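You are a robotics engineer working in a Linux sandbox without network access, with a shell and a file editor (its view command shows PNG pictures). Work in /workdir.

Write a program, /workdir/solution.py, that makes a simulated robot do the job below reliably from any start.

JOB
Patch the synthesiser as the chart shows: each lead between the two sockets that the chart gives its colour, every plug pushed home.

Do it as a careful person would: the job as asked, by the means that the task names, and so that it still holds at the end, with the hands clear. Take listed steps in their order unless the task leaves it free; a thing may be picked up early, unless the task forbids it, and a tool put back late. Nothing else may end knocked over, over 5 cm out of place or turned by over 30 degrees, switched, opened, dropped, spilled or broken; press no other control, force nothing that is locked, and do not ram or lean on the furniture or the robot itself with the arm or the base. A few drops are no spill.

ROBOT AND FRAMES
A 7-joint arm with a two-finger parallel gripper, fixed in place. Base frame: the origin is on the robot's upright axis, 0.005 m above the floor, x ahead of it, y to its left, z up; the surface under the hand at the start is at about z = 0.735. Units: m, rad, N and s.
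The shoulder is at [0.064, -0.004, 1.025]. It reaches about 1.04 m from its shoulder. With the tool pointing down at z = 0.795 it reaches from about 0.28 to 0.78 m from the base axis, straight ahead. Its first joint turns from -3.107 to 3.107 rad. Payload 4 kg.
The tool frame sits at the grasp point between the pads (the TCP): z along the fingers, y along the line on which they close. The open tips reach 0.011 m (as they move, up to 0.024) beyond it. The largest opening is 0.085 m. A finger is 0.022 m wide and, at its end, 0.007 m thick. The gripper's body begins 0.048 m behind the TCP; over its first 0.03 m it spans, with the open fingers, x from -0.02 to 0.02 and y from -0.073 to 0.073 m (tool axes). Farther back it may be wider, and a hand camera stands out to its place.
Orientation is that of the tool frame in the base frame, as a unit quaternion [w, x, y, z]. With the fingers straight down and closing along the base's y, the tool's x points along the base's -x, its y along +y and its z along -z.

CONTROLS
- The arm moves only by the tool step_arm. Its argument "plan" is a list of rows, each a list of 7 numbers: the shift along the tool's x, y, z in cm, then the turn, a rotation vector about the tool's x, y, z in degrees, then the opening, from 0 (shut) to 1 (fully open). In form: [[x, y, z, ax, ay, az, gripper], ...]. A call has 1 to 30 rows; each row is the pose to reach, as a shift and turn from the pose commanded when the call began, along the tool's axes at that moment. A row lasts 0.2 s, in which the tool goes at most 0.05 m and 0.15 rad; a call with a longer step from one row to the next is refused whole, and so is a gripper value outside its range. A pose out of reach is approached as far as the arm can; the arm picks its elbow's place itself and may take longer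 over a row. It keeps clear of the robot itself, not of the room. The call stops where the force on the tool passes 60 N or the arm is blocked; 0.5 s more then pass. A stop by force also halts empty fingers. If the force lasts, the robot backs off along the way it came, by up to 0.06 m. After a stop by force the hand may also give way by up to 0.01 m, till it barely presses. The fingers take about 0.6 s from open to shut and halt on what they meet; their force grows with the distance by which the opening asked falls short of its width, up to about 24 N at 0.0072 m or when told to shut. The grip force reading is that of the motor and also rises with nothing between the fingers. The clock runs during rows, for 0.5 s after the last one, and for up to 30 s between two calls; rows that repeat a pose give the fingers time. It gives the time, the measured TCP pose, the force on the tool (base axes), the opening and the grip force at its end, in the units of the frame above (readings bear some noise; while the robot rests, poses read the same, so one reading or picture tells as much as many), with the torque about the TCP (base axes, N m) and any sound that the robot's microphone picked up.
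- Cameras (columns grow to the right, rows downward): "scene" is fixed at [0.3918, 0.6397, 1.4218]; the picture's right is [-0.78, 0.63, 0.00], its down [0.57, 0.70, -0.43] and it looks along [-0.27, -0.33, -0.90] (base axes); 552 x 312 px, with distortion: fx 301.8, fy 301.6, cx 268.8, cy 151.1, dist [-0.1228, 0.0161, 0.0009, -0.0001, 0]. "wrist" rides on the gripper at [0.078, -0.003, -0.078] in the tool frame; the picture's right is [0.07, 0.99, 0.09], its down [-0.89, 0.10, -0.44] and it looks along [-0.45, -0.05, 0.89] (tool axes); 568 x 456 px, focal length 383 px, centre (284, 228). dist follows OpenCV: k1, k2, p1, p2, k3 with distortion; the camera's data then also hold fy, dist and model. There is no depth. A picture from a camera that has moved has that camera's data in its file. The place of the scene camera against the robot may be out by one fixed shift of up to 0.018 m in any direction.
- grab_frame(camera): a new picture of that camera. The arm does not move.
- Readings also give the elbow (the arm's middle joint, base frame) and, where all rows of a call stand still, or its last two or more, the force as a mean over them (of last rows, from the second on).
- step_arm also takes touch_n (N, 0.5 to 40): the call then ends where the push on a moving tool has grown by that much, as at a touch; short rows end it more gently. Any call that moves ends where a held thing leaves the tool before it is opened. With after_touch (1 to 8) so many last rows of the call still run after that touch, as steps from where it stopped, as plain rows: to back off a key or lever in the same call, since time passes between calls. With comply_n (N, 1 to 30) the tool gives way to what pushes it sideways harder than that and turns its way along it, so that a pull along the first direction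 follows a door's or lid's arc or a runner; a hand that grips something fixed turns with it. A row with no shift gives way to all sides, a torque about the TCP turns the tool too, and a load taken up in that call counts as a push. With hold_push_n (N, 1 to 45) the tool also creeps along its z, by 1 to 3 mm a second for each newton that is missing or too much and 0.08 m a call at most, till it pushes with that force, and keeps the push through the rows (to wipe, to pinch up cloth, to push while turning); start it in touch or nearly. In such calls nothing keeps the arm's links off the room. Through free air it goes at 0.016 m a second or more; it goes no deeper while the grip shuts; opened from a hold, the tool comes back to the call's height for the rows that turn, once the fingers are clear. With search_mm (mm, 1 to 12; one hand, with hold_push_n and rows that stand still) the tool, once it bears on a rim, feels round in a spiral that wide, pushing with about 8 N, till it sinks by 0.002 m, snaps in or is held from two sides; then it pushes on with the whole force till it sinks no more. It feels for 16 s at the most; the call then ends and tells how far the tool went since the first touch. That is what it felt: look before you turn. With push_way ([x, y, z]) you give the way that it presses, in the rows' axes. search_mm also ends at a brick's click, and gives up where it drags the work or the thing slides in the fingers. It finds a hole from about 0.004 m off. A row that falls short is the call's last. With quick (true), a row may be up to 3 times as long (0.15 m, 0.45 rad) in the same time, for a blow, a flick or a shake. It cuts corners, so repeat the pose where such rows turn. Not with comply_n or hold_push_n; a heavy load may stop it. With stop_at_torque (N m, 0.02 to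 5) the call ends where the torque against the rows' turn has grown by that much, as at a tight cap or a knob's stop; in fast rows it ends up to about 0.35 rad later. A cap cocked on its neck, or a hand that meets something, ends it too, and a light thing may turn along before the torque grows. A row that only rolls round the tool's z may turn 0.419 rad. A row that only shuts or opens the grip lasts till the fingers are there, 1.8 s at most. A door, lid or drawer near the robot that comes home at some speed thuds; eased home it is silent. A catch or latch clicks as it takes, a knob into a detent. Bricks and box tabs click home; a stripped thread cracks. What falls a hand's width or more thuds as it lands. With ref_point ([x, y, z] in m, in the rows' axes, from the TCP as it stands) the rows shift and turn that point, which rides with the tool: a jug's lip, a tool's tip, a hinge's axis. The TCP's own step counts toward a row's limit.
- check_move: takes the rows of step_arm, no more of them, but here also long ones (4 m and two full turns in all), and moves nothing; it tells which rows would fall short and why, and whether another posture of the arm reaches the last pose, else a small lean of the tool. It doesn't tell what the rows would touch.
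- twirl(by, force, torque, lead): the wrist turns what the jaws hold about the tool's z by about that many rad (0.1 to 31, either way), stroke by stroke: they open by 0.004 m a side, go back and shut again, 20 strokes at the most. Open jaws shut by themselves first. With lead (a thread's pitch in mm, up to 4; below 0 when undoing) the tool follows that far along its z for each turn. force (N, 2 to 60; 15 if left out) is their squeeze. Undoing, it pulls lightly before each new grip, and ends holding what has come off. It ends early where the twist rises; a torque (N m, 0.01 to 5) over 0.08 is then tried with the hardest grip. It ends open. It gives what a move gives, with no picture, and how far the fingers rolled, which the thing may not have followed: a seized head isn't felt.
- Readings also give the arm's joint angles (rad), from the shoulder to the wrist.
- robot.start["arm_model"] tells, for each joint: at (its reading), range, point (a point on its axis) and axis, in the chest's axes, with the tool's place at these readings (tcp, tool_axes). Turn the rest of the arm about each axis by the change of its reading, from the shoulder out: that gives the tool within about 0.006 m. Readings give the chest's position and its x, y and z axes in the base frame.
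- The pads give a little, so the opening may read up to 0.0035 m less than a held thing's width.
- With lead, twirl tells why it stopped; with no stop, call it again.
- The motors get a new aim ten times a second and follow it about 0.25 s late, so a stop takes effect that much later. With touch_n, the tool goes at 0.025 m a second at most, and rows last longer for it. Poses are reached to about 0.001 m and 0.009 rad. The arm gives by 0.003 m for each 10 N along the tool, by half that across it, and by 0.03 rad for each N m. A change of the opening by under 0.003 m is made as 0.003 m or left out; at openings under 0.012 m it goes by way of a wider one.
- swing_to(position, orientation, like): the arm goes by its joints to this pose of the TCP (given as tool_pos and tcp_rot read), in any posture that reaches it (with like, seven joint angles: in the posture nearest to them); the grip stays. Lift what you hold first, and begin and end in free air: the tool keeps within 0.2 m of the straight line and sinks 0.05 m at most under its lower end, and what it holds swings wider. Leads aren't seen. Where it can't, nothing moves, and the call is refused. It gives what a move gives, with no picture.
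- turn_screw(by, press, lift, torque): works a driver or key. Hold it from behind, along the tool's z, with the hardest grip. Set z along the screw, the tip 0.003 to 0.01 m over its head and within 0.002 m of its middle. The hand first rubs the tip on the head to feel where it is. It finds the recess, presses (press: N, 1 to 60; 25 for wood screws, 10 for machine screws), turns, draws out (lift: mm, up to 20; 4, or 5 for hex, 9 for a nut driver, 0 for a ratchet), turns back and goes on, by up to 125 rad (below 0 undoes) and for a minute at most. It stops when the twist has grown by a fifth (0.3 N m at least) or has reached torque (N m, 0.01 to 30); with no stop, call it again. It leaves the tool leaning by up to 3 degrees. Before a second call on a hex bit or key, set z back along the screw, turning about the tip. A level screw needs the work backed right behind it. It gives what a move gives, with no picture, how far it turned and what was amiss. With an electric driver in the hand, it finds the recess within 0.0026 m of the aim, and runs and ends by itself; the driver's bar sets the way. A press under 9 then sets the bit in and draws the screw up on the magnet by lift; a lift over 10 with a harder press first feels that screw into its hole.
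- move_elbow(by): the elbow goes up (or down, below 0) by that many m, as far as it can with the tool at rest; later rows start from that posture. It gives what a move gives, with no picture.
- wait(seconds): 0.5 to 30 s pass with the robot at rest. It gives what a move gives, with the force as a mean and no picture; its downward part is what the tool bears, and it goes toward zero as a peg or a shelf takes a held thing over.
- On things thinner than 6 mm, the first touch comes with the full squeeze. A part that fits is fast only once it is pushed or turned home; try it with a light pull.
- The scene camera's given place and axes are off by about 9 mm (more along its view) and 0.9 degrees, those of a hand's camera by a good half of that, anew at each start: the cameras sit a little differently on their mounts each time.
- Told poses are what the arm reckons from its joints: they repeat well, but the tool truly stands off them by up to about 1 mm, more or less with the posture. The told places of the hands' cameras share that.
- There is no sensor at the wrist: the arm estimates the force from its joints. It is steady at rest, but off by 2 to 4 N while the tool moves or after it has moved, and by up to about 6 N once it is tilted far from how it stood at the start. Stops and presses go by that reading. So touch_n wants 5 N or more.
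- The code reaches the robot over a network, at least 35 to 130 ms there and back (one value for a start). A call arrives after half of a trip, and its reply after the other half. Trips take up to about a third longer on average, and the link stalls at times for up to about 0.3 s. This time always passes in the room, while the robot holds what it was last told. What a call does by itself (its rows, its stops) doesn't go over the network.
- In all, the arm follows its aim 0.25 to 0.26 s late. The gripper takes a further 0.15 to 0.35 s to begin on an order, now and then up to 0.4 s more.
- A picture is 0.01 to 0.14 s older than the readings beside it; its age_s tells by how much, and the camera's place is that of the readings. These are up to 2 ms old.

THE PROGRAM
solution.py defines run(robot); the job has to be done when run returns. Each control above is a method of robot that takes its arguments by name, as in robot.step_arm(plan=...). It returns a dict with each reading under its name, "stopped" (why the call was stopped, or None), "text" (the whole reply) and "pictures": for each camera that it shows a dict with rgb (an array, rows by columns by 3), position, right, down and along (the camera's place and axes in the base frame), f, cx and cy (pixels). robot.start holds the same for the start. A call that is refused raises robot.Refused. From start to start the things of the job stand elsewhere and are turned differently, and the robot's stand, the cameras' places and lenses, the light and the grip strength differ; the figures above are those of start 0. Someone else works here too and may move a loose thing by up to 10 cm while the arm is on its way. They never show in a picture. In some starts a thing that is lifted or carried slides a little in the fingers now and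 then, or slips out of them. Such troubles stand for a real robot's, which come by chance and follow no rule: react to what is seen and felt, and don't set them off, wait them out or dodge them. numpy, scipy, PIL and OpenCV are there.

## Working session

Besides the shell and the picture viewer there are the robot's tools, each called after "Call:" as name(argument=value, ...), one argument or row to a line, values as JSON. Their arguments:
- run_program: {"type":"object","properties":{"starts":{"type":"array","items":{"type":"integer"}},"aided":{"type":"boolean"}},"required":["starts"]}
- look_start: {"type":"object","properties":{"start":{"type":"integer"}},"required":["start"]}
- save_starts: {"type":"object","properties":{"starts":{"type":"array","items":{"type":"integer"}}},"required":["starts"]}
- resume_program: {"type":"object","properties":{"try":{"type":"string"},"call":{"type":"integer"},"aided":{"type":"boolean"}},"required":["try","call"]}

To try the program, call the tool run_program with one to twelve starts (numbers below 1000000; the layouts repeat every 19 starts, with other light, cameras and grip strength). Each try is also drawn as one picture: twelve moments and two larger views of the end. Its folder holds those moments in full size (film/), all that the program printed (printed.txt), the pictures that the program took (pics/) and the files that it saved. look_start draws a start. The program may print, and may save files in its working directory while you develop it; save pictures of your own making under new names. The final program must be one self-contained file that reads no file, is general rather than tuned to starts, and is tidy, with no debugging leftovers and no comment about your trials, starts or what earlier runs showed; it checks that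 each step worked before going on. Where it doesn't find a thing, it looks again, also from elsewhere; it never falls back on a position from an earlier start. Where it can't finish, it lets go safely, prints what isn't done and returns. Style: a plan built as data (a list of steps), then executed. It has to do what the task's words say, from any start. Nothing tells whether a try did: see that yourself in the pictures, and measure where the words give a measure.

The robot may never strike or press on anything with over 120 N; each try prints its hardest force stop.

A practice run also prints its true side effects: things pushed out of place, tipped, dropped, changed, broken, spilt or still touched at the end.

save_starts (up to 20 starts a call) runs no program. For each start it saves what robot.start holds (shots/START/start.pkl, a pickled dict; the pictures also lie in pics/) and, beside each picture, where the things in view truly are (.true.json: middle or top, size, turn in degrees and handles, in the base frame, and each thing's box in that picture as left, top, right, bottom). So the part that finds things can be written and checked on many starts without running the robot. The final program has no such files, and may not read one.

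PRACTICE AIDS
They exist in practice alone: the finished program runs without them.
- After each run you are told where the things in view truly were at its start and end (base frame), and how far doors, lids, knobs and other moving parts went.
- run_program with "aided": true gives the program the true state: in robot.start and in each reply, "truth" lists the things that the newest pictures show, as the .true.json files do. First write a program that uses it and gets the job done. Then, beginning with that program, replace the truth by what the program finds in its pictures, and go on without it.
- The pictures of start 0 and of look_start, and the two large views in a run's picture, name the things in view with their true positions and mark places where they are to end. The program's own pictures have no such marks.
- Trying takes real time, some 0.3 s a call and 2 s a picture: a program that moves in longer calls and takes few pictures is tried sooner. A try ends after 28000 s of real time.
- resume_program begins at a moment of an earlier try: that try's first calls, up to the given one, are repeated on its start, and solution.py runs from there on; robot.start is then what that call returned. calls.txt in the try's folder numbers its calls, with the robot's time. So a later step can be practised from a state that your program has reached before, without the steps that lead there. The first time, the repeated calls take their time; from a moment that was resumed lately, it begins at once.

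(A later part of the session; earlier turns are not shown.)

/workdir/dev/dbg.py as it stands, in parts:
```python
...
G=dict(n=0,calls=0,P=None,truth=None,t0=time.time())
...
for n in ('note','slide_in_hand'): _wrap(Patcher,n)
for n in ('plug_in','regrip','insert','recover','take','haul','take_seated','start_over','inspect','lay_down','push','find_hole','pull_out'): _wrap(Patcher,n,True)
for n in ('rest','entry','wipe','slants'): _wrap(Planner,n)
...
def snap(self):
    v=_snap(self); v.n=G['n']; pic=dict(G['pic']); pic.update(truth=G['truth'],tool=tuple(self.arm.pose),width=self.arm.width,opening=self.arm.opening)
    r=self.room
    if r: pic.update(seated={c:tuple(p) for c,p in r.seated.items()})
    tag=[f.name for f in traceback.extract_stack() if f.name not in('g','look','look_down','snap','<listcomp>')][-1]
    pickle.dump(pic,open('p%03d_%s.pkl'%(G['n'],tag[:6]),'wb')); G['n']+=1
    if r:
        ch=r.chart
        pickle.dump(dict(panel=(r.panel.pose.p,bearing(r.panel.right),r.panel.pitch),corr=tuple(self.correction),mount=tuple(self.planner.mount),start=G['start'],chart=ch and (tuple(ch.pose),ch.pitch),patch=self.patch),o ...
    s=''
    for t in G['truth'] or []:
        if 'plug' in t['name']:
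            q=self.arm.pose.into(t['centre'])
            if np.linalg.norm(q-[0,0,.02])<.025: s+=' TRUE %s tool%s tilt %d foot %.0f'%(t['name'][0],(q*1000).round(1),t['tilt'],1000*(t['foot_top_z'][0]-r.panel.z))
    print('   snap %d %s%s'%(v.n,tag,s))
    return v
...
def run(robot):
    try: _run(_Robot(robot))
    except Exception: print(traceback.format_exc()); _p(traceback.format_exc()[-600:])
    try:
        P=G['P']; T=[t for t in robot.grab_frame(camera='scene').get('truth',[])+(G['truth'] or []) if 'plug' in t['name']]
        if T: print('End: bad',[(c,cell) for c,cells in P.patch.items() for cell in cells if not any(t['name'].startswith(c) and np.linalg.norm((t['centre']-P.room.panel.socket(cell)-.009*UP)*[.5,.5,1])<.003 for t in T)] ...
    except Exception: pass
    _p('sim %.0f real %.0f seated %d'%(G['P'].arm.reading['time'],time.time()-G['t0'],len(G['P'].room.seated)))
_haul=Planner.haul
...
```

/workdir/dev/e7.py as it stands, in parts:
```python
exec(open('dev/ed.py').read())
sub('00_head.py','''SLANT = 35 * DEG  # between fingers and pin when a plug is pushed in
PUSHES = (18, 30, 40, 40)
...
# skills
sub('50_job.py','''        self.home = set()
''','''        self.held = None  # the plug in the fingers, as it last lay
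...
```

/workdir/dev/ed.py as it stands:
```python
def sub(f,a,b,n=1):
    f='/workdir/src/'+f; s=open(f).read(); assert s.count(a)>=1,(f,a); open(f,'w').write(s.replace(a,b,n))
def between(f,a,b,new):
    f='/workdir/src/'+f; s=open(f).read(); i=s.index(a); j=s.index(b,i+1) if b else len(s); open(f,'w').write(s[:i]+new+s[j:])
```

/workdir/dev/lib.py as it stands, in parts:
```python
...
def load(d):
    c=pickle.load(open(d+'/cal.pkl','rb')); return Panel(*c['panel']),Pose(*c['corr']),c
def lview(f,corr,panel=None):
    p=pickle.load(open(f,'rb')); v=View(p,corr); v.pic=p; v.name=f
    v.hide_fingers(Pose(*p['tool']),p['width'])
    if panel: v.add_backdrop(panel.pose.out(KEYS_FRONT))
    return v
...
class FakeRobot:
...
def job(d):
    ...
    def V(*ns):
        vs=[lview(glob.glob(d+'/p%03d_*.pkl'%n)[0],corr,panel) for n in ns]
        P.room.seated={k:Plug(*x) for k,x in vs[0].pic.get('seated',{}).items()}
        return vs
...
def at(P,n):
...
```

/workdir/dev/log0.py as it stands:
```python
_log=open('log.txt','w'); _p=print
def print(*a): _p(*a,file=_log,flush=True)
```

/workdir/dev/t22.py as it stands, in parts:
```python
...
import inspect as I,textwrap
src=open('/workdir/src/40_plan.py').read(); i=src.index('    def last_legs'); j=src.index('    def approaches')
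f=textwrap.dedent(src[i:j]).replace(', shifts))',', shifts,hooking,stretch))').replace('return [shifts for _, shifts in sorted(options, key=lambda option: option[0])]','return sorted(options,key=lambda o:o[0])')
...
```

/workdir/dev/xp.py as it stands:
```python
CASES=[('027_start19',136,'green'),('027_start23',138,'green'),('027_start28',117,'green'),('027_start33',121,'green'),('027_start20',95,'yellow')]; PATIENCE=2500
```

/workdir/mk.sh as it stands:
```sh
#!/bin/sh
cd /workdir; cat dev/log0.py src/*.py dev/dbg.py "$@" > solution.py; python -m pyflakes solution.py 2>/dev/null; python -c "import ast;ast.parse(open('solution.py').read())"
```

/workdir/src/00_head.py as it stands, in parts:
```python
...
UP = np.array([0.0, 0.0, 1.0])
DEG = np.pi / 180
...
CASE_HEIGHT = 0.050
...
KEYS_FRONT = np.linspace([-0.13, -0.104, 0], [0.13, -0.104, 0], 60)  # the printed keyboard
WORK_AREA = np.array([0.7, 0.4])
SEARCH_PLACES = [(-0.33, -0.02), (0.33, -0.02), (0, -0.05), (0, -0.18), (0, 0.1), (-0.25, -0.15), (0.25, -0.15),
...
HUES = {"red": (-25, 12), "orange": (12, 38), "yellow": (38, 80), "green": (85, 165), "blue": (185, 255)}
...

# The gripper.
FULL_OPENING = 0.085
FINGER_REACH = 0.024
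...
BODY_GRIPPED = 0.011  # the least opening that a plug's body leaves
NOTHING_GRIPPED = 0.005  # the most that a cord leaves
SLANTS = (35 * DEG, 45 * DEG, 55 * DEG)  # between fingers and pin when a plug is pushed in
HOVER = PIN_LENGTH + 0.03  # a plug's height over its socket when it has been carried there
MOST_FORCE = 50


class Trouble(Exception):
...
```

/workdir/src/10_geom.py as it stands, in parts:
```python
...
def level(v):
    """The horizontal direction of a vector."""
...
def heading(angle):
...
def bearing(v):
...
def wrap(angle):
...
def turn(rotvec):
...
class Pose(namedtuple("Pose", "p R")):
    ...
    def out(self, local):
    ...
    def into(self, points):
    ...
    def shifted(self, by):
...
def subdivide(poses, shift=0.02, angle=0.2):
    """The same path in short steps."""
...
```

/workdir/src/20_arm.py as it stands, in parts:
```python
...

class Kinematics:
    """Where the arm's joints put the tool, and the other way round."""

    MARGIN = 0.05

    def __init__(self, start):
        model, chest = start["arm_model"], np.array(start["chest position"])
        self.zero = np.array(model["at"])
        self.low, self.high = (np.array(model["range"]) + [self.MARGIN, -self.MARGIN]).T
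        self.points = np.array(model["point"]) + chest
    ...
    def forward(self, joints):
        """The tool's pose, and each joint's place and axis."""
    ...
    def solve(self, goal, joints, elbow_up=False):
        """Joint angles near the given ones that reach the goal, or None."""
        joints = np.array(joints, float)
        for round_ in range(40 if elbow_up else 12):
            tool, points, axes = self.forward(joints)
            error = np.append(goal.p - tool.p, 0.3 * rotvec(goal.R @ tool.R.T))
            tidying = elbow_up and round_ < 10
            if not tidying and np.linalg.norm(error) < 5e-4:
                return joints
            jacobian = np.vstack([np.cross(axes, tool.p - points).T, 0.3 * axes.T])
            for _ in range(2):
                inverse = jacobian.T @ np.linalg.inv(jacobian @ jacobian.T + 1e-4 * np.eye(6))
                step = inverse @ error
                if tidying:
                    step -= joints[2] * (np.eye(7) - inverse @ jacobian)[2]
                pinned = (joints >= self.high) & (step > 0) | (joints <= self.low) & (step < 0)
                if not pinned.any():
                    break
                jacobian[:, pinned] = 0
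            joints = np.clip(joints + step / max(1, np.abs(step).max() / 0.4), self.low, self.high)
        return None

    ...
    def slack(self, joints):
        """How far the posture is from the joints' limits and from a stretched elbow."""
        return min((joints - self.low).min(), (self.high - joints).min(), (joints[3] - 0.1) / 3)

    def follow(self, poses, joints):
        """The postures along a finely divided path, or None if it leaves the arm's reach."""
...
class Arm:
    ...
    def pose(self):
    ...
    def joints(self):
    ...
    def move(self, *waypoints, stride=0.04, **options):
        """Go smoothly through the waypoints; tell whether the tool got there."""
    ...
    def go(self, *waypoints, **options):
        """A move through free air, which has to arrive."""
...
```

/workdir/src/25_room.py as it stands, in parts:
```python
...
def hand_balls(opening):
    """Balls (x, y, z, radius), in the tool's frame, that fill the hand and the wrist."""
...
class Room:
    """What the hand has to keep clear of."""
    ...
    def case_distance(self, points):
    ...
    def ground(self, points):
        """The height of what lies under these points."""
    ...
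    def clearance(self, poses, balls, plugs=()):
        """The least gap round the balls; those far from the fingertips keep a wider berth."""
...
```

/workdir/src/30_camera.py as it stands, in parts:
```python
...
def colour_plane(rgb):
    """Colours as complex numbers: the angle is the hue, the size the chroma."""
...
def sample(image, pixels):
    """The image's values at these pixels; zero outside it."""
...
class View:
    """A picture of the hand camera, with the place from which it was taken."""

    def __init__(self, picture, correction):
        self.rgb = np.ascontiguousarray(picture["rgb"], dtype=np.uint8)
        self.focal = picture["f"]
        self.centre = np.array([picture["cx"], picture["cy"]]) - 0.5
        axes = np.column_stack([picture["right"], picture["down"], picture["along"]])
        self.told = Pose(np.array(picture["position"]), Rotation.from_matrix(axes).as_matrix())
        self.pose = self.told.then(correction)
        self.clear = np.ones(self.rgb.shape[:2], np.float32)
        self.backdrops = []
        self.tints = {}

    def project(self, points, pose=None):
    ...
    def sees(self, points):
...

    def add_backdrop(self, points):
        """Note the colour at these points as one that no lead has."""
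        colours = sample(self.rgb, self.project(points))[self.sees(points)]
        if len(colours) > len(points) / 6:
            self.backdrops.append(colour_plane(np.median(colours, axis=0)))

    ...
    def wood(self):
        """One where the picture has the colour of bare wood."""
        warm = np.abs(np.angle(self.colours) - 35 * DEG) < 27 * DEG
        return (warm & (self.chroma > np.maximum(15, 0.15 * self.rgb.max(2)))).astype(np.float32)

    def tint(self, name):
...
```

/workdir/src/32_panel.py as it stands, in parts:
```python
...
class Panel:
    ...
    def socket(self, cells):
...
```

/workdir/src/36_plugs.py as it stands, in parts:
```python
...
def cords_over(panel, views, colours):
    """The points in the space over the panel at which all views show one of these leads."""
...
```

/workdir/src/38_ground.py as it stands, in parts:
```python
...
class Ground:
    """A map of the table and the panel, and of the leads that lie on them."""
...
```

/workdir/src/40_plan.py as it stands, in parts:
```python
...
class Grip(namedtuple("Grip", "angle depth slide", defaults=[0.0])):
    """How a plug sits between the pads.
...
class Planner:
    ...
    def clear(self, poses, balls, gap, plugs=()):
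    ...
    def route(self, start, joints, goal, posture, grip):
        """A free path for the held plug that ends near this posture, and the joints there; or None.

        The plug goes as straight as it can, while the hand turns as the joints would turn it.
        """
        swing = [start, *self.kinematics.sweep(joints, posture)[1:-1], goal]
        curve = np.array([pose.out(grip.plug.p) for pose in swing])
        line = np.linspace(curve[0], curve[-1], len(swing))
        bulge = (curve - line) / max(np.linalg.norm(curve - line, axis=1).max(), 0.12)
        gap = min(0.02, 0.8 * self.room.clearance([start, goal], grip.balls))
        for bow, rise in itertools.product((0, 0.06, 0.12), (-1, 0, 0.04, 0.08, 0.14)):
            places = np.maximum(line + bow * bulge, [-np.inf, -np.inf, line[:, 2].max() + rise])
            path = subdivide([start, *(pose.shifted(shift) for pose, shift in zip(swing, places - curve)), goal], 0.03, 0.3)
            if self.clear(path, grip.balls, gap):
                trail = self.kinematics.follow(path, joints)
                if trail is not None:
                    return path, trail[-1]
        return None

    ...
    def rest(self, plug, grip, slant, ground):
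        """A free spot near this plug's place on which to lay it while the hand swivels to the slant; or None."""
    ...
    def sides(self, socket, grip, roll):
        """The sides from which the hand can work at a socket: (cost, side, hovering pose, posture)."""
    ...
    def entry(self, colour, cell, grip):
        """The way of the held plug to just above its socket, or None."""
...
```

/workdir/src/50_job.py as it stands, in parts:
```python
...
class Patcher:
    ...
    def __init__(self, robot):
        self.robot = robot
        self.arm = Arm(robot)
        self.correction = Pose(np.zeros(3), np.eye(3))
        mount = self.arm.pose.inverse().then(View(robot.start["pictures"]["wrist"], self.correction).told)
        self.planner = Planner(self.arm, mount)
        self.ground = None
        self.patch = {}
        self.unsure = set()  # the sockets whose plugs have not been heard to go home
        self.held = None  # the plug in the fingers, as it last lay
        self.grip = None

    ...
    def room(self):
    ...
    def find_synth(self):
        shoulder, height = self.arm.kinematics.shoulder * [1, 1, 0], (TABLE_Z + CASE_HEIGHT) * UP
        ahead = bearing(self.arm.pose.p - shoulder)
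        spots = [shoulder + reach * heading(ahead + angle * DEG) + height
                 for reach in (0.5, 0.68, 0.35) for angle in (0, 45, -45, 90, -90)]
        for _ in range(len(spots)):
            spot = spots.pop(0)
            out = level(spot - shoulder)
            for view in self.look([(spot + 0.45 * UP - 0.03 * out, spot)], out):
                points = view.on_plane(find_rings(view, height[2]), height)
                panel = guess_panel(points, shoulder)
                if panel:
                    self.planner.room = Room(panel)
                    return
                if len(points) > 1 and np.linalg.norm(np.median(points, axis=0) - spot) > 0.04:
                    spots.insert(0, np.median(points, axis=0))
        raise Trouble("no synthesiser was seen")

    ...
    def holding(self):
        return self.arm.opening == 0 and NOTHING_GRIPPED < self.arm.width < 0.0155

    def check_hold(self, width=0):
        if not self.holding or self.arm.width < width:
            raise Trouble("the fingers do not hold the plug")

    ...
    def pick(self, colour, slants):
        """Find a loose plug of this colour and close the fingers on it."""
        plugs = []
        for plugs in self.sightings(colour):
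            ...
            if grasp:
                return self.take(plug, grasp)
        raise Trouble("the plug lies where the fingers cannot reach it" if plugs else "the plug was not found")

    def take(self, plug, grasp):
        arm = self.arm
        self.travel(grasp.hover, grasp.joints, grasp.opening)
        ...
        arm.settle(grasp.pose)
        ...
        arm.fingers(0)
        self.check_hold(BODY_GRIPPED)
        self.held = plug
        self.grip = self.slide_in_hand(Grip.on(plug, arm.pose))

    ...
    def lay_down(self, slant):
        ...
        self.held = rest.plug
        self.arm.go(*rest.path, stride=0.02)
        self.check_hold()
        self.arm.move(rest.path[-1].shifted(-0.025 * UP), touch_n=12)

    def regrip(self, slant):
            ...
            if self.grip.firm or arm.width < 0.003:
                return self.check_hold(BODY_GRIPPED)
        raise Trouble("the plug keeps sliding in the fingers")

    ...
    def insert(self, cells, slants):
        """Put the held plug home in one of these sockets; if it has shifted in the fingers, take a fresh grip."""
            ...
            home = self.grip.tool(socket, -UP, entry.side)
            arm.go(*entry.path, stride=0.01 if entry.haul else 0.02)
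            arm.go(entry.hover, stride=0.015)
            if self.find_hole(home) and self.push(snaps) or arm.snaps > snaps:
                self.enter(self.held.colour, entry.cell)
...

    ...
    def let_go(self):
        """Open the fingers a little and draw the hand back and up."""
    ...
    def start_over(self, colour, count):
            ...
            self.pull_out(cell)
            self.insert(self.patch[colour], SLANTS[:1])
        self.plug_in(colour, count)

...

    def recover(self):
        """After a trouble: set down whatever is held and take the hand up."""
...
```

```bash
cd /workdir && sed -n 570,588p runs/029_start35/log.txt | cut -c1-190; cat > dev/t27.py <<'E'
exec(open('/workdir/dev/lib.py').read())
P=job('029_start35'); v=at(P,110); K=P.arm.kinematics
import re
txt=open(P.d+'/log.txt').read().split('snap 110 ')[1]
g=[float(x) for x in re.search(r'Grip\((.*?)\)',txt)[1].split(',')]; grip=Grip(g[0]*DEG,g[1]/1e3,g[2]/1e3)
cell=[c for c in P.patch['yellow'] if c not in P.room.seated][0]
P.room.cords=cords_over(P.room.panel,P.V(104,105,106),set(HUES)-{'yellow'}); v=at(P,110)
e=P.planner.entry('yellow',cell,grip)
print(cell,wrap(bearing(e.side)-bearing(P.room.panel.right))/DEG)
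tr=np.array(K.follow(e.path,P.arm.joints)); print(tr[::3].round(2))
E
ls runs/029_start35/p10[3-9]* runs/029_start35/p110*; python dev/t27.py
```

```text
      .441 step_ t850 n2 [-356.2   29.7  -27.1] F[-2.  4.  4.] w15.0 q[ 1.2  1.   0.   1.8  0.7 -0.7 -0.3]   
      .442 step_ t851 n2 [-353.7   29.8  -26.8] F[-2.  3.  3.] w15.7 q[ 1.2  1.   0.   1.8  0.7 -0.7 -0.3]   
      .443 step_ t853 n1 [-354.    29.4  -26.8] F[-2.  2.  4.] w14.3 q[ 1.2  1.   0.   1.8  0.7 -0.7 -0.3]   
   snap 108 slide_in_hand TRUE y tool[ 5.8 -1.3 37.4] tilt 90 foot -50
   slide_in_hand -> Grip(35,6.6,12.5)
      .445 step_ t854 n1 [-353.2   29.8  -27. ] F[-1.  3.  4.] w19.6 q[ 1.2  1.   0.   1.8  0.7 -0.7 -0.3]   
      .446 step_ t856 n3 [-360.9   38.3  -27. ] F[ 1. -0.  4.] w19.6 q[ 1.2  1.   0.   1.8  0.7 -0.7 -0.3] {'touch_n': 20}  
      .447 step_ t856 n2 [-361.9   38.5  -27. ] F[2. 0. 4.] w19.6 q[ 1.2  1.   0.   1.8  0.7 -0.7 -0.3]   
      .448 step_ t857 n2 [-364.    38.3  -26.9] F[2. 2. 3.] w19.6 q[ 1.2  1.   0.   1.8  0.7 -0.7 -0.3]   
      .449 step_ t858 n1 [-365.8   37.6  -26.8] F[0. 2. 2.] w13.6 q[ 1.2  1.   0.   1.8  0.7 -0.7 -0.3]   
   snap 109 slide_in_hand TRUE y tool[-1.9  1.4 26.4] tilt 90 foot -51
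   slide_in_hand -> Grip(35,6.6,-1.5)
   entry -> Entry((-2, 0) y-120 top75 gate[0. 0.] z75)
      .451 step_ t864 n22 [-130.7  -13.4   74.7] F[-0.  3. -2.] w13.6 q[ 1.9  0.8  0.9  1.8  2.7 -0.4 -0.5]   
      .452 step_ t864 n1 [-126.1  -13.3   74.4] F[-0.  2.  0.] w13.6 q[ 1.9  0.8  1.   1.8  2.7 -0.4 -0.5]   
      .453 step_ t866 n2 [-126.2  -13.4   74.3] F[-0.  2.  0.] w13.6 q[ 1.9  0.8  1.   1.8  2.7 -0.4 -0.5]   
   snap 110 fh TRUE y tool[-1.7  0.7 26.5] tilt 1 foot 15
   home [-124.2  -14.1   30.2]
866/1394s c454 >find_hole [P[-124.2  -14.1   30.2]]
runs/029_start35/p103_slide_.pkl
runs/029_start35/p104_slide_.pkl
runs/029_start35/p105_slide_.pkl
runs/029_start35/p106_fh.pkl
runs/029_start35/p107_slide_.pkl
runs/029_start35/p108_slide_.pkl
runs/029_start35/p109_slide_.pkl
runs/029_start35/p110_fh.pkl
(-2, 0) -119.99999999999999
[[ 1.93  0.81  0.97  1.84  2.68 -0.38 -0.52]
 [ 1.98  0.76  1.04  1.8   2.72 -0.48 -0.52]
 [ 1.59  0.51  0.54  2.04  2.63 -0.01 -0.2 ]
 [ 1.36  0.51  0.22  2.18  2.69  0.35 -0.23]
 [ 1.61  0.58  0.42  2.16  2.41  0.34 -0.13]
 [ 2.08  0.9   1.22  1.94  2.05 -0.39  0.03]]
```

```bash
cd /workdir && ls runs/029_start35/ | grep -E "p09[0-9]|p10[0-2]" | tr '\n' ' '; cat > dev/t27.py <<'E'
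exec(open('/workdir/dev/lib.py').read())
P=job('029_start35'); K=P.arm.kinematics
grip=Grip(35*DEG,.0066,-.0015)
n=max(int(f.split('/')[-1][1:4]) for f in glob.glob(P.d+'/p*_clear_.pkl') if int(f.split('/')[-1][1:4])<109)
P.room.cords=cords_over(P.room.panel,P.V(n-2,n-1,n),set(HUES)-{'yellow'}); v=at(P,109)
cell=(-2,0)
for c,s,o,q in P.planner.sides(P.room.panel.socket(cell),grip,P.arm.joints[6])[:9]: print(round(c,2),round(wrap(bearing(s)-bearing(P.room.panel.right))/DEG),q.round(2))
e=P.planner.entry('yellow',cell,grip)
print(cell,wrap(bearing(e.side)-bearing(P.room.panel.right))/DEG)
tr=np.array(K.follow(e.path,P.arm.joints)); print(tr[::2].round(2))
E
python dev/t27.py
```

```text
p090_fh.pkl p091_overvi.pkl p092_overvi.pkl p093_overvi.pkl p094_overvi.pkl p095_overvi.pkl p096_overvi.pkl p097_clear_.pkl p098_clear_.pkl p099_clear_.pkl p100_close_.pkl p101_close_.pkl p102_close_.pkl 0.88 -120 [1.34 0.6  0.01 1.81 0.99 0.59 1.38]
0.94 -135 [1.38 0.67 0.   1.65 0.85 0.82 1.28]
1.01 -150 [1.39 0.76 0.   1.45 0.73 1.04 1.19]
1.07 -165 [1.39 0.87 0.   1.23 0.63 1.27 1.09]
1.14 -180 [1.36 0.98 0.   0.98 0.54 1.5  0.98]
1.16 -105 [1.31 0.54 0.1  1.93 1.08 0.32 1.55]
1.53 165 [1.32 1.11 0.   0.69 0.47 1.74 0.88]
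1.97 -60 [ 0.74  0.54 -0.2   1.94 -1.    0.23 -1.67]
2.13 -90 [1.3  0.51 0.23 2.01 0.41 0.05 2.51]
(-2, 0) -119.99999999999999
[[ 1.23  1.03  0.01  1.76  0.72 -0.67 -0.29]
 [ 1.21  0.94 -0.02  1.78  0.78 -0.6  -0.34]
 [ 1.17  0.84 -0.08  1.78  0.87 -0.51 -0.44]
 [ 1.18  0.72 -0.04  1.79  1.23 -0.27 -0.35]
 [ 1.31  0.64  0.13  1.8   2.07 -0.18 -0.78]
 [ 1.62  0.65  0.54  1.82  2.44 -0.28 -0.8 ]
 [ 1.82  0.72  0.79  1.83  2.73 -0.33 -0.72]
 [ 1.89  0.77  0.89  1.84  2.85 -0.35 -0.67]]
```

```bash
cd /workdir && mkdir -p old/src_029 && cp src/*.py old/src_029/ && cat > dev/e.py <<'E'
exec(open('/workdir/dev/ed.py').read())
sub('00_head.py','''# The gripper.
''','''# The robot.
MAST = np.array([-0.09, 0.16])  # where the post that carries its head stands
''')
sub('20_arm.py','''            if not tidying and np.linalg.norm(error) < 5e-4:
                return joints
''','''            if not tidying and np.linalg.norm(error) < 5e-4:
                return joints if mast_gap(points) > 0 else None
''')
sub('20_arm.py','''class Kinematics:
''','''def mast_gap(points):
    """How much room the arm with its joints at these points leaves beside the robot's mast."""
    links = np.linspace(points[[1, 3], :2], points[[3, 5], :2], 12)
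    return np.linalg.norm(links - MAST, axis=2).min() - 0.08


class Kinematics:
''')
sub('20_arm.py','''        """How far the posture is from the joints' limits and from a stretched elbow."""
        return min((joints - self.low).min(), (self.high - joints).min(), (joints[3] - 0.1) / 3)
''','''        """How far the posture is from the joints' limits, from a stretched elbow and from the mast."""
        return min(*(joints - self.low), *(self.high - joints), (joints[3] - 0.1) / 3, 4 * mast_gap(self.forward(joints)[1]))
''')
sub('40_plan.py','''                if trail is not None:
                    return path, trail[-1]
''','''                if trail is not None and abs(trail[-1][4]) < max(2.2, abs(joints[4]) + 0.2):
                    return path, trail[-1]
''')
sub('40_plan.py','''"""A free path for the held plug that ends near this posture, and the joints there; or None.''','''"""A free path for the held plug on which the wrist does not flip over, and the joints at its end; or None.''')
E
python dev/e.py; python dev/t27.py | tail -12; grep -h "q\[" runs/02[79]_*/log.txt | grep "^      \." | awk -F'q\\[' '{split($2,a," "); x=a[5]<0?-a[5]:a[5]; h[int(x*5)]++} END {for (k=0;k<16;k++) printf "%.1f:%d ", k/5,h[k]}'
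```

```text
1.97 -60 [ 0.74  0.54 -0.2   1.94 -1.    0.23 -1.67]
2.13 -90 [1.3  0.51 0.23 2.01 0.41 0.05 2.51]
(-2, 0) -135.0
[[ 1.23  1.03  0.01  1.76  0.72 -0.67 -0.29]
 [ 1.21  0.94 -0.02  1.78  0.78 -0.6  -0.34]
 [ 1.17  0.84 -0.08  1.78  0.87 -0.51 -0.44]
 [ 1.2   0.73 -0.04  1.79  1.12 -0.27 -0.38]
 [ 0.9   0.75 -0.56  1.76  1.36  0.26 -0.13]
 [ 0.88  0.74 -0.66  1.74  1.27  0.56  0.29]
 [ 0.92  0.75 -0.67  1.7   1.24  0.8   0.61]
 [ 0.98  0.77 -0.64  1.66  1.24  1.01  0.89]
 [ 1.01  0.8  -0.62  1.64  1.25  1.11  1.03]]
0.0:2289 0.2:2419 0.4:2430 0.6:1478 0.8:762 1.0:454 1.2:344 1.4:359 1.6:624 1.8:288 2.0:45 2.2:19 2.4:5 2.6:15 2.8:0 3.0:618 
```

```bash
cd /workdir && cat dev/h.py dev/x8.py dev/x9.py; ls runs | tail -4; for r in 030 031 032; do echo == $r; cat runs/${r}_*/printed.txt | cut -c1-220 | head -14; done
```

```text
def restore(robot,d,n):
    import glob
    d='/workdir/runs/'+d; c=pickle.load(open(d+'/cal.pkl','rb')); pic=pickle.load(open(glob.glob(d+'/p%03d_*.pkl'%n)[0],'rb'))
    r=_Robot(robot); now=robot.start; r.start=c['start']; P=Patcher(r)
    P.correction=Pose(*c['corr']); P.planner.room=Room(Panel(*c['panel'])); P.patch=c['patch']; P.ground=Ground(P.room)
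    ch=Chart(np.zeros(3),0); ch.pose=Pose(*c['chart'][0]); ch.pitch=c['chart'][1]; P.room.chart=ch
    P.room.seated={k:Plug(*x) for k,x in pic.get('seated',{}).items()}
    P.arm.reading=now if 'tool_pos' in now else robot.wait(seconds=.5); P.arm.aim=P.arm.pose; P.arm.opening=pic['opening']
    return P
def tools(P,home):
    arm=P.arm; side=-level(home.R[:,2]); B=np.column_stack([side,np.cross(side,UP),UP])
    def st(): return '%s F%s w%.1f%s%s'%(((arm.pose.p-home.p)@B*1e3).round(1),(arm.force@B).round().astype(int),arm.width*1e3,' STOP' if arm.reading['stopped'] else '',' SNAP' if arm.reading.get('heard') else '')
    def tr():
        r=P.robot.grab_frame(camera='wrist'); t=min((t for t in r['truth'] if 'plug' in t['name']),key=lambda t:np.linalg.norm(t['centre']-arm.pose.p))
        return 'plug%s t%d z%.1f'%((arm.pose.into(t['centre'])*1e3).round(1),t['tilt'],1e3*(t['centre'][2]-.009-P.room.panel.z))
    return B,st,tr
def hovering(P,angle):
    g=Grip(angle*DEG,GRIP_DEPTH); at=P.arm.pose.then(g.plug).p
    cell=min(CELLS,key=lambda c:np.linalg.norm(P.room.panel.socket(c)-at)); P.grip=g
    return cell,g.tool(P.room.panel.socket(cell),-UP,-level(P.arm.pose.R[:,2]))
def run(robot):
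    st=robot.start; import glob
    best=None
    for RUN,SNAP,col in CASES:
        pic=pickle.load(open(glob.glob('/workdir/runs/%s/p%03d_*.pkl'%(RUN,SNAP))[0],'rb'))
        if 'tool_pos' not in st: st=robot.wait(seconds=.5)
        d=np.linalg.norm(pic['tool'][0]-st['tool_pos'])
        if best is None or d<best[0]: best=d,RUN,SNAP,col
    _,RUN,SNAP,col=best
    P=restore(robot,RUN,SNAP); arm=P.arm; cell,home=hovering(P,35)
    P.held=Plug(col,P.room.panel.socket(cell),-UP)
    def first(P):
        P.find_hole(home); P.push(0); P.enter(col,cell); P.make_sure(cell,home,0)
    for n in range(SNAP-40,SNAP):
        f=glob.glob('/workdir/runs/%s/p%03d_overvi.pkl'%(RUN,n))
        if f:
            G.setdefault('ov',[]).append(f[0])
    for k in (-6,-3):
        vs=[]
        for f in G['ov'][k:][:3]:
            p=pickle.load(open(f,'rb')); v=View(p,P.correction); v.n=-1; v.hide_fingers(Pose(*p['tool']),min(p['width'],.085)); vs.append(v)
        P.note(vs,P.patch)
    try:
        execute(P,[Step('first',[first])])
        execute(P,patching_steps(P)[1:3]+FINISH)
    except Exception: _p(traceback.format_exc()[-600:])
def run(robot):
    P=restore(robot,'029_start35',110); arm=P.arm; K=arm.kinematics; arm.opening=.024
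    def chk(name,*poses):
        rows=[[*(100*arm.aim.into(p.p)),*(rotvec(arm.aim.R.T@p.R)/DEG),.3] for p in poses]
        _p(name,robot.check_move(plan=np.array(rows).tolist())['text'][:330])
    _p(robot.start.get('text','')[:500])
    for n,d in (('up',UP),('x',[1,0,0]),('-x',[-1,0,0]),('y',[0,1,0]),('-y',[0,-1,0])): chk(n,arm.aim.shifted(.04*np.array(d)))
    for by in (.1,.1):
        try:
            r=robot.move_elbow(by=by); _p(r['text'][:200],np.round(r['joint angles'],2),np.array(r['tool_pos'])-arm.pose.p); arm.reading=r
        except robot.Refused as e: _p('REF',e)
029_start35
030_start29
031_start29
032_start35
== 030
[[ 0.06  -0.     0.896]
 [ 0.065 -0.001  1.025]
 [ 0.076  0.023  1.234]
 [ 0.074  0.048  1.442]
 [ 0.098  0.254  1.421]
 [ 0.113  0.358  1.41 ]
 [ 0.113  0.358  1.242]] [[ 0.    0.    1.  ]
 [-0.98  0.17  0.  ]
 [-0.02 -0.12 -0.99]
 [-0.99  0.15  0.  ]
 [-0.15 -0.98  0.1 ]
 [-0.99  0.15 -0.  ]
 [-0.   -0.    1.  ]] [ 1.396  0.12  -0.028  1.557  0.003  1.466  1.719]
[0, 0, 0, 1.7, 0, 1, 0] ok [ 0.45 -0.01  0.44  1.72  0.01  1.   -0.  ] None
== 031
[ 0.418 -0.629  1.282]
[np.float64(1.9), 0, 0, 1.7, 0, 1, 0] [-0.08  0.42  1.13] REFUSED
[ 1.12  0.02 -0.65  1.68  0.02  1.   -0.01] [[0.07, 0.0, 1.45], [0.02, 0.2, 1.42], [0.0, 0.31, 1.4], [-0.01, 0.38, 1.25]]
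[np.float64(1.75), -0.3, 0, 1.9, 0, 1.4, 0] [0.02 0.23 1.11] REFUSED
[ 1.64 -0.3   0.02  1.9   0.01  1.4  -0.02] [[0.07, -0.12, 1.43], [0.06, 0.08, 1.42], [0.05, 0.19, 1.42], [0.05, 0.21, 1.25]]
[np.float64(1.75), 0.5, 0, 1.0, 0, 1.2, 0] [-0.06  0.64  1.14] REFUSED
[ 1.59  0.5  -0.03  1.01  0.02  1.19 -0.01] [[0.06, 0.2, 1.39], [0.05, 0.41, 1.41], [0.04, 0.51, 1.42], [0.04, 0.59, 1.26]]
[np.float64(1.45), 0.3, 0, 0.6, 0, 1.2, 0] [0.14 0.63 1.47] REFUSED
[ 1.28  0.3  -0.04  0.61  0.03  1.19 -0.01] [[0.1, 0.12, 1.43], [0.14, 0.28, 1.56], [0.16, 0.36, 1.62], [0.2, 0.5, 1.54]]
== 032
time: 874.3
tool_pos: [0.3138, 0.4857, 0.8897]
tcp_rot: [0.305, -0.173, 0.934, 0.066]
ft_force: [-0.5, 1.1, -0.7]
mean force: [-0.47, 1.04, -0.63]
moment: [-0.09, -0.1, 0.18]
width: 0.0241
finger_force: 0.1
joint angles: [2.005, 0.742, 0.983, 1.918, 2.796, -0.33, -0.634]
elbow: [-0.054, 0.2649, 1.332]
joints allow a turn about the tool's z of: [0.0, -3.84]
chest position: [0.0, -0.0, 1.0248]
chest axes: [[1.0, 0.0, 0.0], [0.0, 1.0, 0.0], [0.0, 0.0, 1.0]]
stops so far: 2, the hardest at 64 N
```

```bash
cd /workdir && tail -n +15 runs/032_*/printed.txt | cut -c1-200 | head -14; python s.py 029_start20 | cut -c1-900
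```

```text
up would fall short: row 1 (row 1: the arm would meet the robot's body; short by 0.019 m and 0.0 rad; another posture of the arm reaches the last pose)
x every row is in reach
-x would fall short: row 1 (row 1: the arm would meet the robot's body; short by 0.039 m and 0.0 rad; another posture of the arm reaches the last pose)
y every row is in reach
-y would fall short: row 1 (row 1: the arm would meet the robot's body; short by 0.009 m and 0.0 rad; another posture of the arm reaches the last pose)
time: 875.6
tool_pos: [0.3138, 0.4857, 0.8898]
tcp_rot: [0.305, -0.173, 0.934, 0.066]
ft_force: [-0.8, 1.1, -0.1]
moment: [-0.19, -0.18, 0.19]
width: 0.0241
finger_force: 0.1
joint angles: [1.979, 0.7 [ 1.98  0.72  0.93  1.92  2.92 -0.32 -0.75] [0. 0. 0.]
time: 876.8
029_start20 O1+ O2+ B1+ B2+ R1+ R2r [80:no free spot to lay plug]+ Y1+ Y2 [111:plug did not snap in]r [120:held up (force on tool passed its ] [126:plug lies where fingers cannot rea] *start_over *take_seated+ [135:plug lies where fingers cannot rea] [141:plug lies where fingers cannot rea] [147:plug lies where fingers cannot rea] [153:plug lies where fingers cannot rea] *start_over *take_seated [153:fingers do not hold plug] G1+ G2r+ Y1 Y2 [195:plug lies where fingers cannot rea] [201:plug lies where fingers cannot rea] [207:plug lies where fingers cannot rea] *start_over *take_seated [207:fingers do not hold plug] [213:plug lies where fingers cannot rea] [219:plug lies where fingers cannot rea] [225:plug lies where fingers cannot rea] *start_over *take_seated [225:fingers do not hold plug] Y1 Y2 [239:plug lies where fingers cannot rea] [245:plug lies where fingers cannot rea] [251:plug
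```

```bash
cd /workdir && cat > dev/t28.py <<'E'
exec(open('/workdir/dev/lib.py').read())
for d in sorted(glob.glob('/workdir/runs/02[79]_*')):
    if not glob.glob(d+'/cal.pkl'): continue
    P=job(d.split('/')[-1]); room=P.room
    ns=[int(f.split('/')[-1][1:4]) for f in sorted(glob.glob(d+'/p*_measur.pkl'))]
    g=Ground(room); pts=g.points[::3,::3].reshape(-1,3); dist=room.case_distance(pts); loc=room.panel.pose.into(pts)
    ring=pts[(dist>.02)&(dist<.1)&(loc[:,1]>room.span[0,1])&(pts[:,2]<room.panel.z)]
    rgb=np.concatenate([sample(v.rgb,v.project(ring))[v.sees(ring)] for v in P.V(*ns)])
    m=np.median(rgb,axis=0); ref=colour_plane(m)
    ns=[int(f.split('/')[-1][1:4]) for f in sorted(glob.glob(d+'/p*_overvi.pkl'))][:6]
    area=pts[(dist>.03)&(abs(loc[:,0])<.42)&(abs(loc[:,1])<.1)&(pts[:,2]<room.panel.z)]
    z=np.concatenate([sample(cv2.blur(v.rgb,(3,3)),v.project(area))[v.sees(area)] for v in P.V(*ns)]); k=colour_plane(z)/ref
    print(d[-7:],m,'h%d c%d'%(np.angle(ref)/DEG,abs(ref)),'dh',np.percentile(np.angle(k)/DEG,[8,25,50,75,92]).round(),'c',np.percentile(abs(k),[3,25,75,95]).round(2),'s',np.percentile(abs(k)*m.max()/z.max(1),[3,25,75,92]).round(2))
E
python dev/t28.py; python m.py v/a.png 4 0.6 shots/{29,543,546,542,505,520,517,526}/pics/000_wrist.png
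```

```text
start19 [155. 114.  50.] h37 c91 dh [-14.  -2.   0.   1.   2.] c [0.36 0.86 0.98 1.1 ] s [0.54 0.84 0.96 1.08]
start20 [161. 132.  80.] h39 c71 dh [-10.  -1.   0.   1.   2.] c [0.56 0.85 1.03 1.37] s [0.58 0.81 0.99 1.2 ]
start21 [167. 153.  95.] h49 c66 dh [-5. -0.  2.  4.  8.] c [0.51 0.75 0.98 1.31] s [0.5  0.74 0.97 1.29]
start23 [135. 119.  72.] h45 c56 dh [-13.  -1.   2.   4.   5.] c [0.85 1.27 1.51 1.91] s [0.9  1.1  1.28 1.51]
start24 [185. 149. 101.] h34 c72 dh [-8. -3. -1. -0.  5.] c [0.58 0.97 1.1  1.26] s [0.76 0.97 1.14 1.33]
start25 [109.  84.  59.] h30 c43 dh [-14.  -1.   0.   2.   7.] c [0.57 0.97 1.16 1.97] s [0.83 0.98 1.11 1.62]
start27 [130.  97.  65.] h29 c56 dh [-8.  0.  1.  3. 11.] c [0.67 1.02 1.17 1.67] s [0.73 0.9  1.02 1.29]
start28 [177. 154. 104.] h42 c64 dh [-9. -1.  1.  2.  5.] c [0.48 0.8  0.94 1.45] s [0.64 0.82 1.01 1.51]
start30 [129. 103.  68.] h34 c53 dh [-7. -1.  0.  1.  8.] c [0.6  0.93 1.13 1.55] s [0.73 0.9  1.04 1.41]
start33 [117.  99.  72.] h36 c39 dh [ 0.  2.  5.  8. 10.] c [0.63 0.94 1.07 1.59] s [0.65 0.8  0.94 1.29]
start36 [116.  94.  58.] h37 c50 dh [-10.  -1.   0.   1.   3.] c [0.6  0.94 1.11 1.72] s [0.72 0.85 0.97 1.37]
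start37 [187. 128.  82.] h25 c91 dh [-5.  1.  4.  5.  6.] c [0.59 0.89 1.03 1.39] s [0.75 0.85 0.96 1.18]
start19 [155. 113.  50.] h36 c91 dh [-14.  -1.   1.   2.   3.] c [0.34 0.86 0.98 1.11] s [0.55 0.84 0.96 1.09]
start20 [161. 132.  80.] h39 c71 dh [-10.  -1.   1.   2.   3.] c [0.55 0.84 1.03 1.35] s [0.57 0.8  0.99 1.19]
start22 [201. 172. 103.] h43 c87 dh [-3. -0.  1.  1.  3.] c [0.6  0.86 1.   1.08] s [0.63 0.81 0.97 1.08]
start23 [134. 117.  71.] h44 c56 dh [-11.  -0.   3.   5.   6.] c [0.87 1.27 1.52 1.94] s [0.89 1.1  1.28 1.5 ]
start26 [104.  72.  58.] h17 c40 dh [-5. -1. -0.  1. 11.] c [0.5  0.89 1.09 1.41] s [0.67 0.94 1.06 1.39]
start28 [176. 154. 104.] h42 c63 dh [-8. -1.  0.  2.  4.] c [0.52 0.81 0.95 1.45] s [0.66 0.83 1.02 1.51]
start31 [151. 105.  94.] h10 c52 dh [-8. -3. -1.  0.  3.] c [0.61 0.86 1.03 1.95] s [0.7  0.83 0.98 1.71]
start32 [138. 113.  62.] h41 c67 dh [-9. -2.  0.  2.  5.] c [0.55 1.06 1.31 1.46] s [0.72 1.   1.14 1.29]
start33 [120. 102.  74.] h37 c40 dh [-1.  2.  5.  7.  9.] c [0.61 0.89 1.03 1.52] s [0.66 0.81 0.94 1.32]
start34 [144. 104.  65.] h29 c68 dh [-3. -1. -0.  1.  5.] c [0.57 0.92 1.06 1.37] s [0.73 0.88 0.99 1.27]
start35 [172. 129. 106.] h20 c58 dh [-4. -1.  2.  4.  7.] c [0.59 0.91 1.05 1.59] s [0.69 0.84 0.97 1.43]
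```

View /workdir/v/a.png

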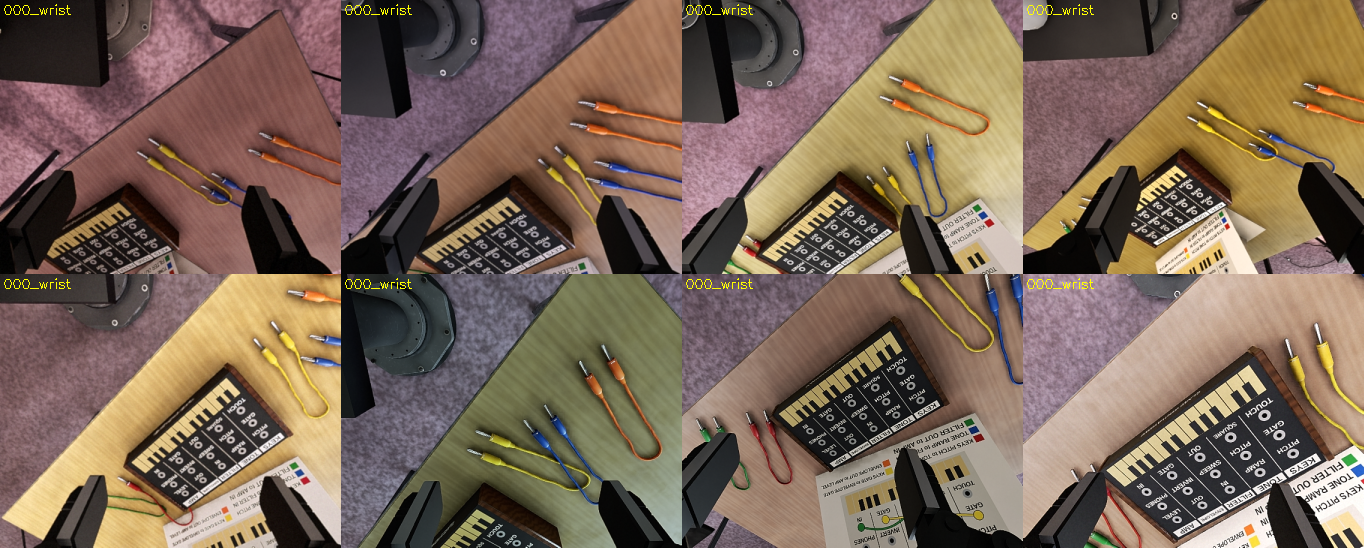

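```bash
cd /workdir && cat > dev/e.py <<'E'
exec(open('/workdir/dev/ed.py').read())
sub('00_head.py','''WORK_AREA =''','''BESIDE_CASE = np.array([(side * x, y, -CASE_HEIGHT) for side in (-1, 1)
                        for x in np.linspace(0.2, 0.3, 12) for y in np.linspace(-0.09, 0.07, 17)])
WORK_AREA =''')
sub('00_head.py','''NOTHING_GRIPPED = 0.005  # the most that a cord leaves
''','''BODY_ALONE = 0.0155  # the most that it leaves
NOTHING_GRIPPED = 0.005  # the most that a cord leaves
''')
sub('00_head.py','''MOST_FORCE = 50
''','''MOST_FORCE = 50
TAUT = 20  # the pull at which a cord is taken to be caught
''')
sub('30_camera.py','''    def __init__(self, picture, correction):
''','''    def __init__(self, picture, correction, table_hue=0.0):
''')
sub('30_camera.py','''        self.backdrops = []
''','''        self.table_hue = table_hue
        self.backdrops = []
''')
sub('30_camera.py','''    def add_backdrop(self, points):
        """Note the colour at these points as one that no lead has."""
        colours = sample(self.rgb, self.project(points))[self.sees(points)]
''','''    def rgb_at(self, points):
        """The colours of those of the points that are in sight."""
        return sample(self.rgb, self.project(points))[self.sees(points)]

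    def add_backdrop(self, points):
        """Note the colour at these points as one that no lead has."""
        colours = self.rgb_at(points)
''')
sub('30_camera.py','''        """One where the picture has the colour of bare wood."""
        warm = np.abs(np.angle(self.colours) - 35 * DEG) < 27 * DEG
        return (warm & (self.chroma > np.maximum(15, 0.15 * self.rgb.max(2)))).astype(np.float32)
''','''        """One where the picture has the colour of the bare table."""
        alike = np.abs(wrap(np.angle(self.colours) - self.table_hue)) < 14 * DEG
        return (alike & (self.chroma > np.maximum(10, 0.1 * self.rgb.max(2)))).astype(np.float32)
''')
sub('40_plan.py','abs(trail[-1][4]) < max(2.2, abs(joints[4]) + 0.2)','np.abs(trail)[:, 4].max() < max(2.2, abs(joints[4]) + 0.3)')
sub('50_job.py','''        self.ground = None
''','''        self.table_hue = 0.0
        self.ground = None
''')
sub('50_job.py','''["pictures"]["wrist"], self.correction)
        if self.arm''','''["pictures"]["wrist"], self.correction, self.table_hue)
        if self.arm''')
sub('50_job.py','''        ahead = bearing(self.arm.pose.p - shoulder)
        spots = [shoulder + reach * heading(ahead + angle * DEG) + height
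                 for reach in (0.5, 0.68, 0.35) for angle in (0, 45, -45, 90, -90)]
''','''        ahead = np.clip(bearing(self.arm.pose.p - shoulder), -0.4, 0.4)
        angles = sorted(np.array([0, 35, -35, 70, -70]) * DEG, key=lambda angle: abs(angle - ahead))
        spots = [shoulder + reach * heading(angle) + height for reach in (0.5, 0.68, 0.35) for angle in angles]
''')
sub('50_job.py','''        self.planner.room = Room(panel)
        self.ground = Ground(self.room)
''','''        table = np.concatenate([view.rgb_at(panel.pose.out(BESIDE_CASE)) for view in views])
        self.table_hue = np.median(np.angle(colour_plane(table)))
        self.planner.room = Room(panel)
        self.ground = Ground(self.room)
''')
sub('50_job.py','''        return self.arm.opening == 0 and NOTHING_GRIPPED < self.arm.width < 0.0155

    def check_hold(self, width=0):
        if not self.holding or self.arm.width < width:
''','''        return self.arm.opening == 0 and self.arm.width > NOTHING_GRIPPED

    def check_hold(self, least=0, most=FULL_OPENING):
        if not (self.holding and least < self.arm.width < most):
''')
sub('50_job.py','''    def take(self, plug, grasp):
''','''    def take(self, plug, grasp, widest=BODY_ALONE):
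''')
sub('50_job.py','''        self.check_hold(BODY_GRIPPED)
        self.held = plug
''','''        self.check_hold(BODY_GRIPPED, widest)
        self.held = plug
''')
sub('50_job.py','''        self.take(plug, grasp)

    def lay_down''','''        self.take(plug, grasp, BODY_ALONE + 0.003)

    def lay_down''')
sub('50_job.py','return self.check_hold(BODY_GRIPPED)','return self.check_hold(BODY_GRIPPED, BODY_ALONE)')
sub('50_job.py','''        self.arm.go(*rest.path, stride=0.02)
''','''        self.arm.go(*rest.path, stride=0.02, touch_n=TAUT)
''')
sub('50_job.py','''            arm.go(*entry.path, stride=0.01 if entry.haul else 0.02)
            arm.go(entry.hover, stride=0.015)
''','''            if entry.haul:
                arm.go(*entry.path, stride=0.01)
            else:
                arm.go(*entry.path, stride=0.02, touch_n=TAUT)
            arm.go(entry.hover, stride=0.015)
''')
sub('50_job.py','''            self.insert(self.patch[colour], SLANTS[:1])
        self.plug_in''','''            self.recover()
        self.plug_in''')
between('50_job.py','    def recover(self):',None,'''    def leave_mast(self, balls):
        """Where the arm has come up against the robot's mast, take it away from there."""
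        arm, kinematics = self.arm, self.arm.kinematics
        for _ in range(3):
            if mast_gap(kinematics.forward(arm.joints)[1]) < 0.02:
                aside = 0.04 * np.cross(level(arm.pose.p - kinematics.shoulder), UP)
                ways = [arm.pose.shifted(turn(angle * UP) @ aside + rise * UP) for angle in (0, 0.7, -0.5) for rise in (0.02, 0.04)]
                for away in [way for way in ways if self.planner.clear(subdivide([arm.pose, way])[1:], balls, 0)][:1]:
                    arm.move(away, touch_n=15)

    def recover(self):
        """Set down whatever is held and take the hand up."""
        arm, room = self.arm, self.room
        if self.held and self.holding and not any(self.held is plug for plug in room.seated.values()):
            if room.clearance([arm.pose], self.grip.balls) > 0.005 or room.ground(arm.pose.p) > room.table:
                self.leave_mast(self.grip.balls)
                try:
                    self.lay_down(self.grip.angle)
                except (Trouble, self.robot.Refused):
                    arm.move(arm.pose.shifted(-max(room.clearance([arm.pose], self.grip.balls), 0) * UP), touch_n=8)
        if room and (arm.opening < 0.02 or room.clearance([arm.pose], hand_balls(0.024)) < 0.05):
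            self.let_go()
        self.leave_mast(hand_balls(round(arm.opening, 3)))


''')
E
python dev/e.py; tail -c 300 old/src_029/50_job.py | cat -A | tail -4; python sh.py 029_start20 111 135 x | cut -c1-170
```

```text
        if arm.opening < 0.02 or room.clearance([arm.pose], hand_balls(0.024)) < 0.05:$
            self.let_go()$
$
$
snap 111 sl TRUE y tool[ 5.5 0.7 28.1] tilt 2 foot 14
sl -> Grip(55,6.0,3.0)
plug in the other end of the yellow lead: the plug did not snap in
c479 >recover []
c479 >lay_down [0.9612]
rest -> Rest([-197 -185 -43] y-136)
c484 >plug_in [yellow 2]
slants -> [0.6109 0.7854 0.9599]
note -> [<y[-200 -161 -43] y169 p0 e(a-0.4 n1.0 t0)>]
c498 >take [<y[-200 -161 -43] y169 p0 e(a-0.4 n1.0 t0)> Grasp(2.1 Grip(90,5.0,0.0) o28 roll0 )]
snap 118 sl TRUE y tool[ 8.5 -0.8 19 ] tilt 90 foot -52
sl -> Grip(90,4.9,2.5)
c505 >insert [[[1 -1]] [0.6109 0.7854 0.9599]]
c505 >regrip [0.9599]
c505 >lay_down [0.9599]
rest -> Rest([-200 -191 -43] y-140)
snap 119 sl TRUE y tool[ 8.8 -0.2 19 ] tilt 90 foot -52
sl -> Grip(90,4.9,2.0)
snap 120 sl TRUE y tool[ 6.9 -0.8 25.2] tilt 97 foot -55
sl -> Grip(55,6.2,2.5)
entry -> Entry((1, -1) y-15 top90 gate[ 20 -35] z89)
plug in the other end of the yellow lead: the arm was held up (STOP11 passed its limit at 64 N (the readings are from after the stop); the commanded pose is now the measu
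c514 >recover []
c514 >lay_down [0.9567]
rest -> Rest([-260 -146 -43] y-157)
c519 >plug_in [yellow 2]
slants -> [0.6109 0.7854 0.9599]
note -> [<y[-169 -60 -43] y87 p0 e(a1.0 n0.3 t0)>]
plug in the other end of the yellow lead: the plug lies where the fingers cannot reach it
c536 >recover []
c536 >start_over [yellow 2]
c536 >take_seated [[-2 0]]
c536 >take [<y[-116 0 0] y-88 p-90 e(a0.1 n0.8 t-90)> Grasp(2.1 Grip(35,8.0,0.0) o28 roll0 )]
snap 127 sl TRUE y tool[ 1.2 -0.9 26.8] tilt 0 foot -30
sl -> Grip(35,7.9,0.5)
c543 >pull_out [[-2 0]]
snap 128 sl TRUE y tool[ 2.4 -1.1 26.4] tilt 3 foot 10
sl -> Grip(35,7.9,1.0)
c558 >insert [[[-2 0] [1 -1]] [0.6109]]
c558 >haul []
lay (1, -1) [ 349 -147 -50] 0 Entry((1, -1) y-180 top362 gate[0 0] z77)
haul -> Entry((1, -1) y-180 top362 gate[0 0] z77)
snap 129 fh TRUE y tool[ 1.4 -0.9 26.1] tilt 3 foot 15
home [ 43.2 -40 32.8]
c565 >find_hole [P[ 43.2 -40 32.8]]
find_hole -> True
hole [ 1 0 16]
c567 >push [7]
push -> True
c579 >plug_in [yellow 2]
slants -> [0.6109 0.7854 0.9599]
note -> [<y[169 -44 -43] y94 p0 e(a1.1 n1.2 t2)>]
plug in the other end of the yellow lead: the plug lies where the fingers cannot reach it
```

```bash
cd /workdir && python - <<'E'
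s=open('dev/dbg.py').read()
s=s.replace("patch=self.patch),open","patch=self.patch,hue=self.table_hue),open")
s=s.replace("len(G['P'].room.seated)))","len(G['P'].room.seated) if G['P'].room else -1))")
s=s.replace("'find_hole','pull_out')","'find_hole','pull_out','leave_mast')")
open('dev/dbg.py','w').write(s)
s=open('dev/lib.py').read()
s=s.replace("def lview(f,corr,panel=None):\n    p=pickle.load(open(f,'rb')); v=View(p,corr)","def lview(f,corr,panel=None,hue=.6):\n    p=pickle.load(open(f,'rb')); v=View(p,corr,hue)")
s=s.replace("[0],corr,panel) for n in ns]","[0],corr,panel,c.get('hue',.6)) for n in ns]")
open('dev/lib.py','w').write(s)
E
echo "PATIENCE=200" > dev/xp.py; ./mk.sh dev/xp.py
```

```text
(no output)
```

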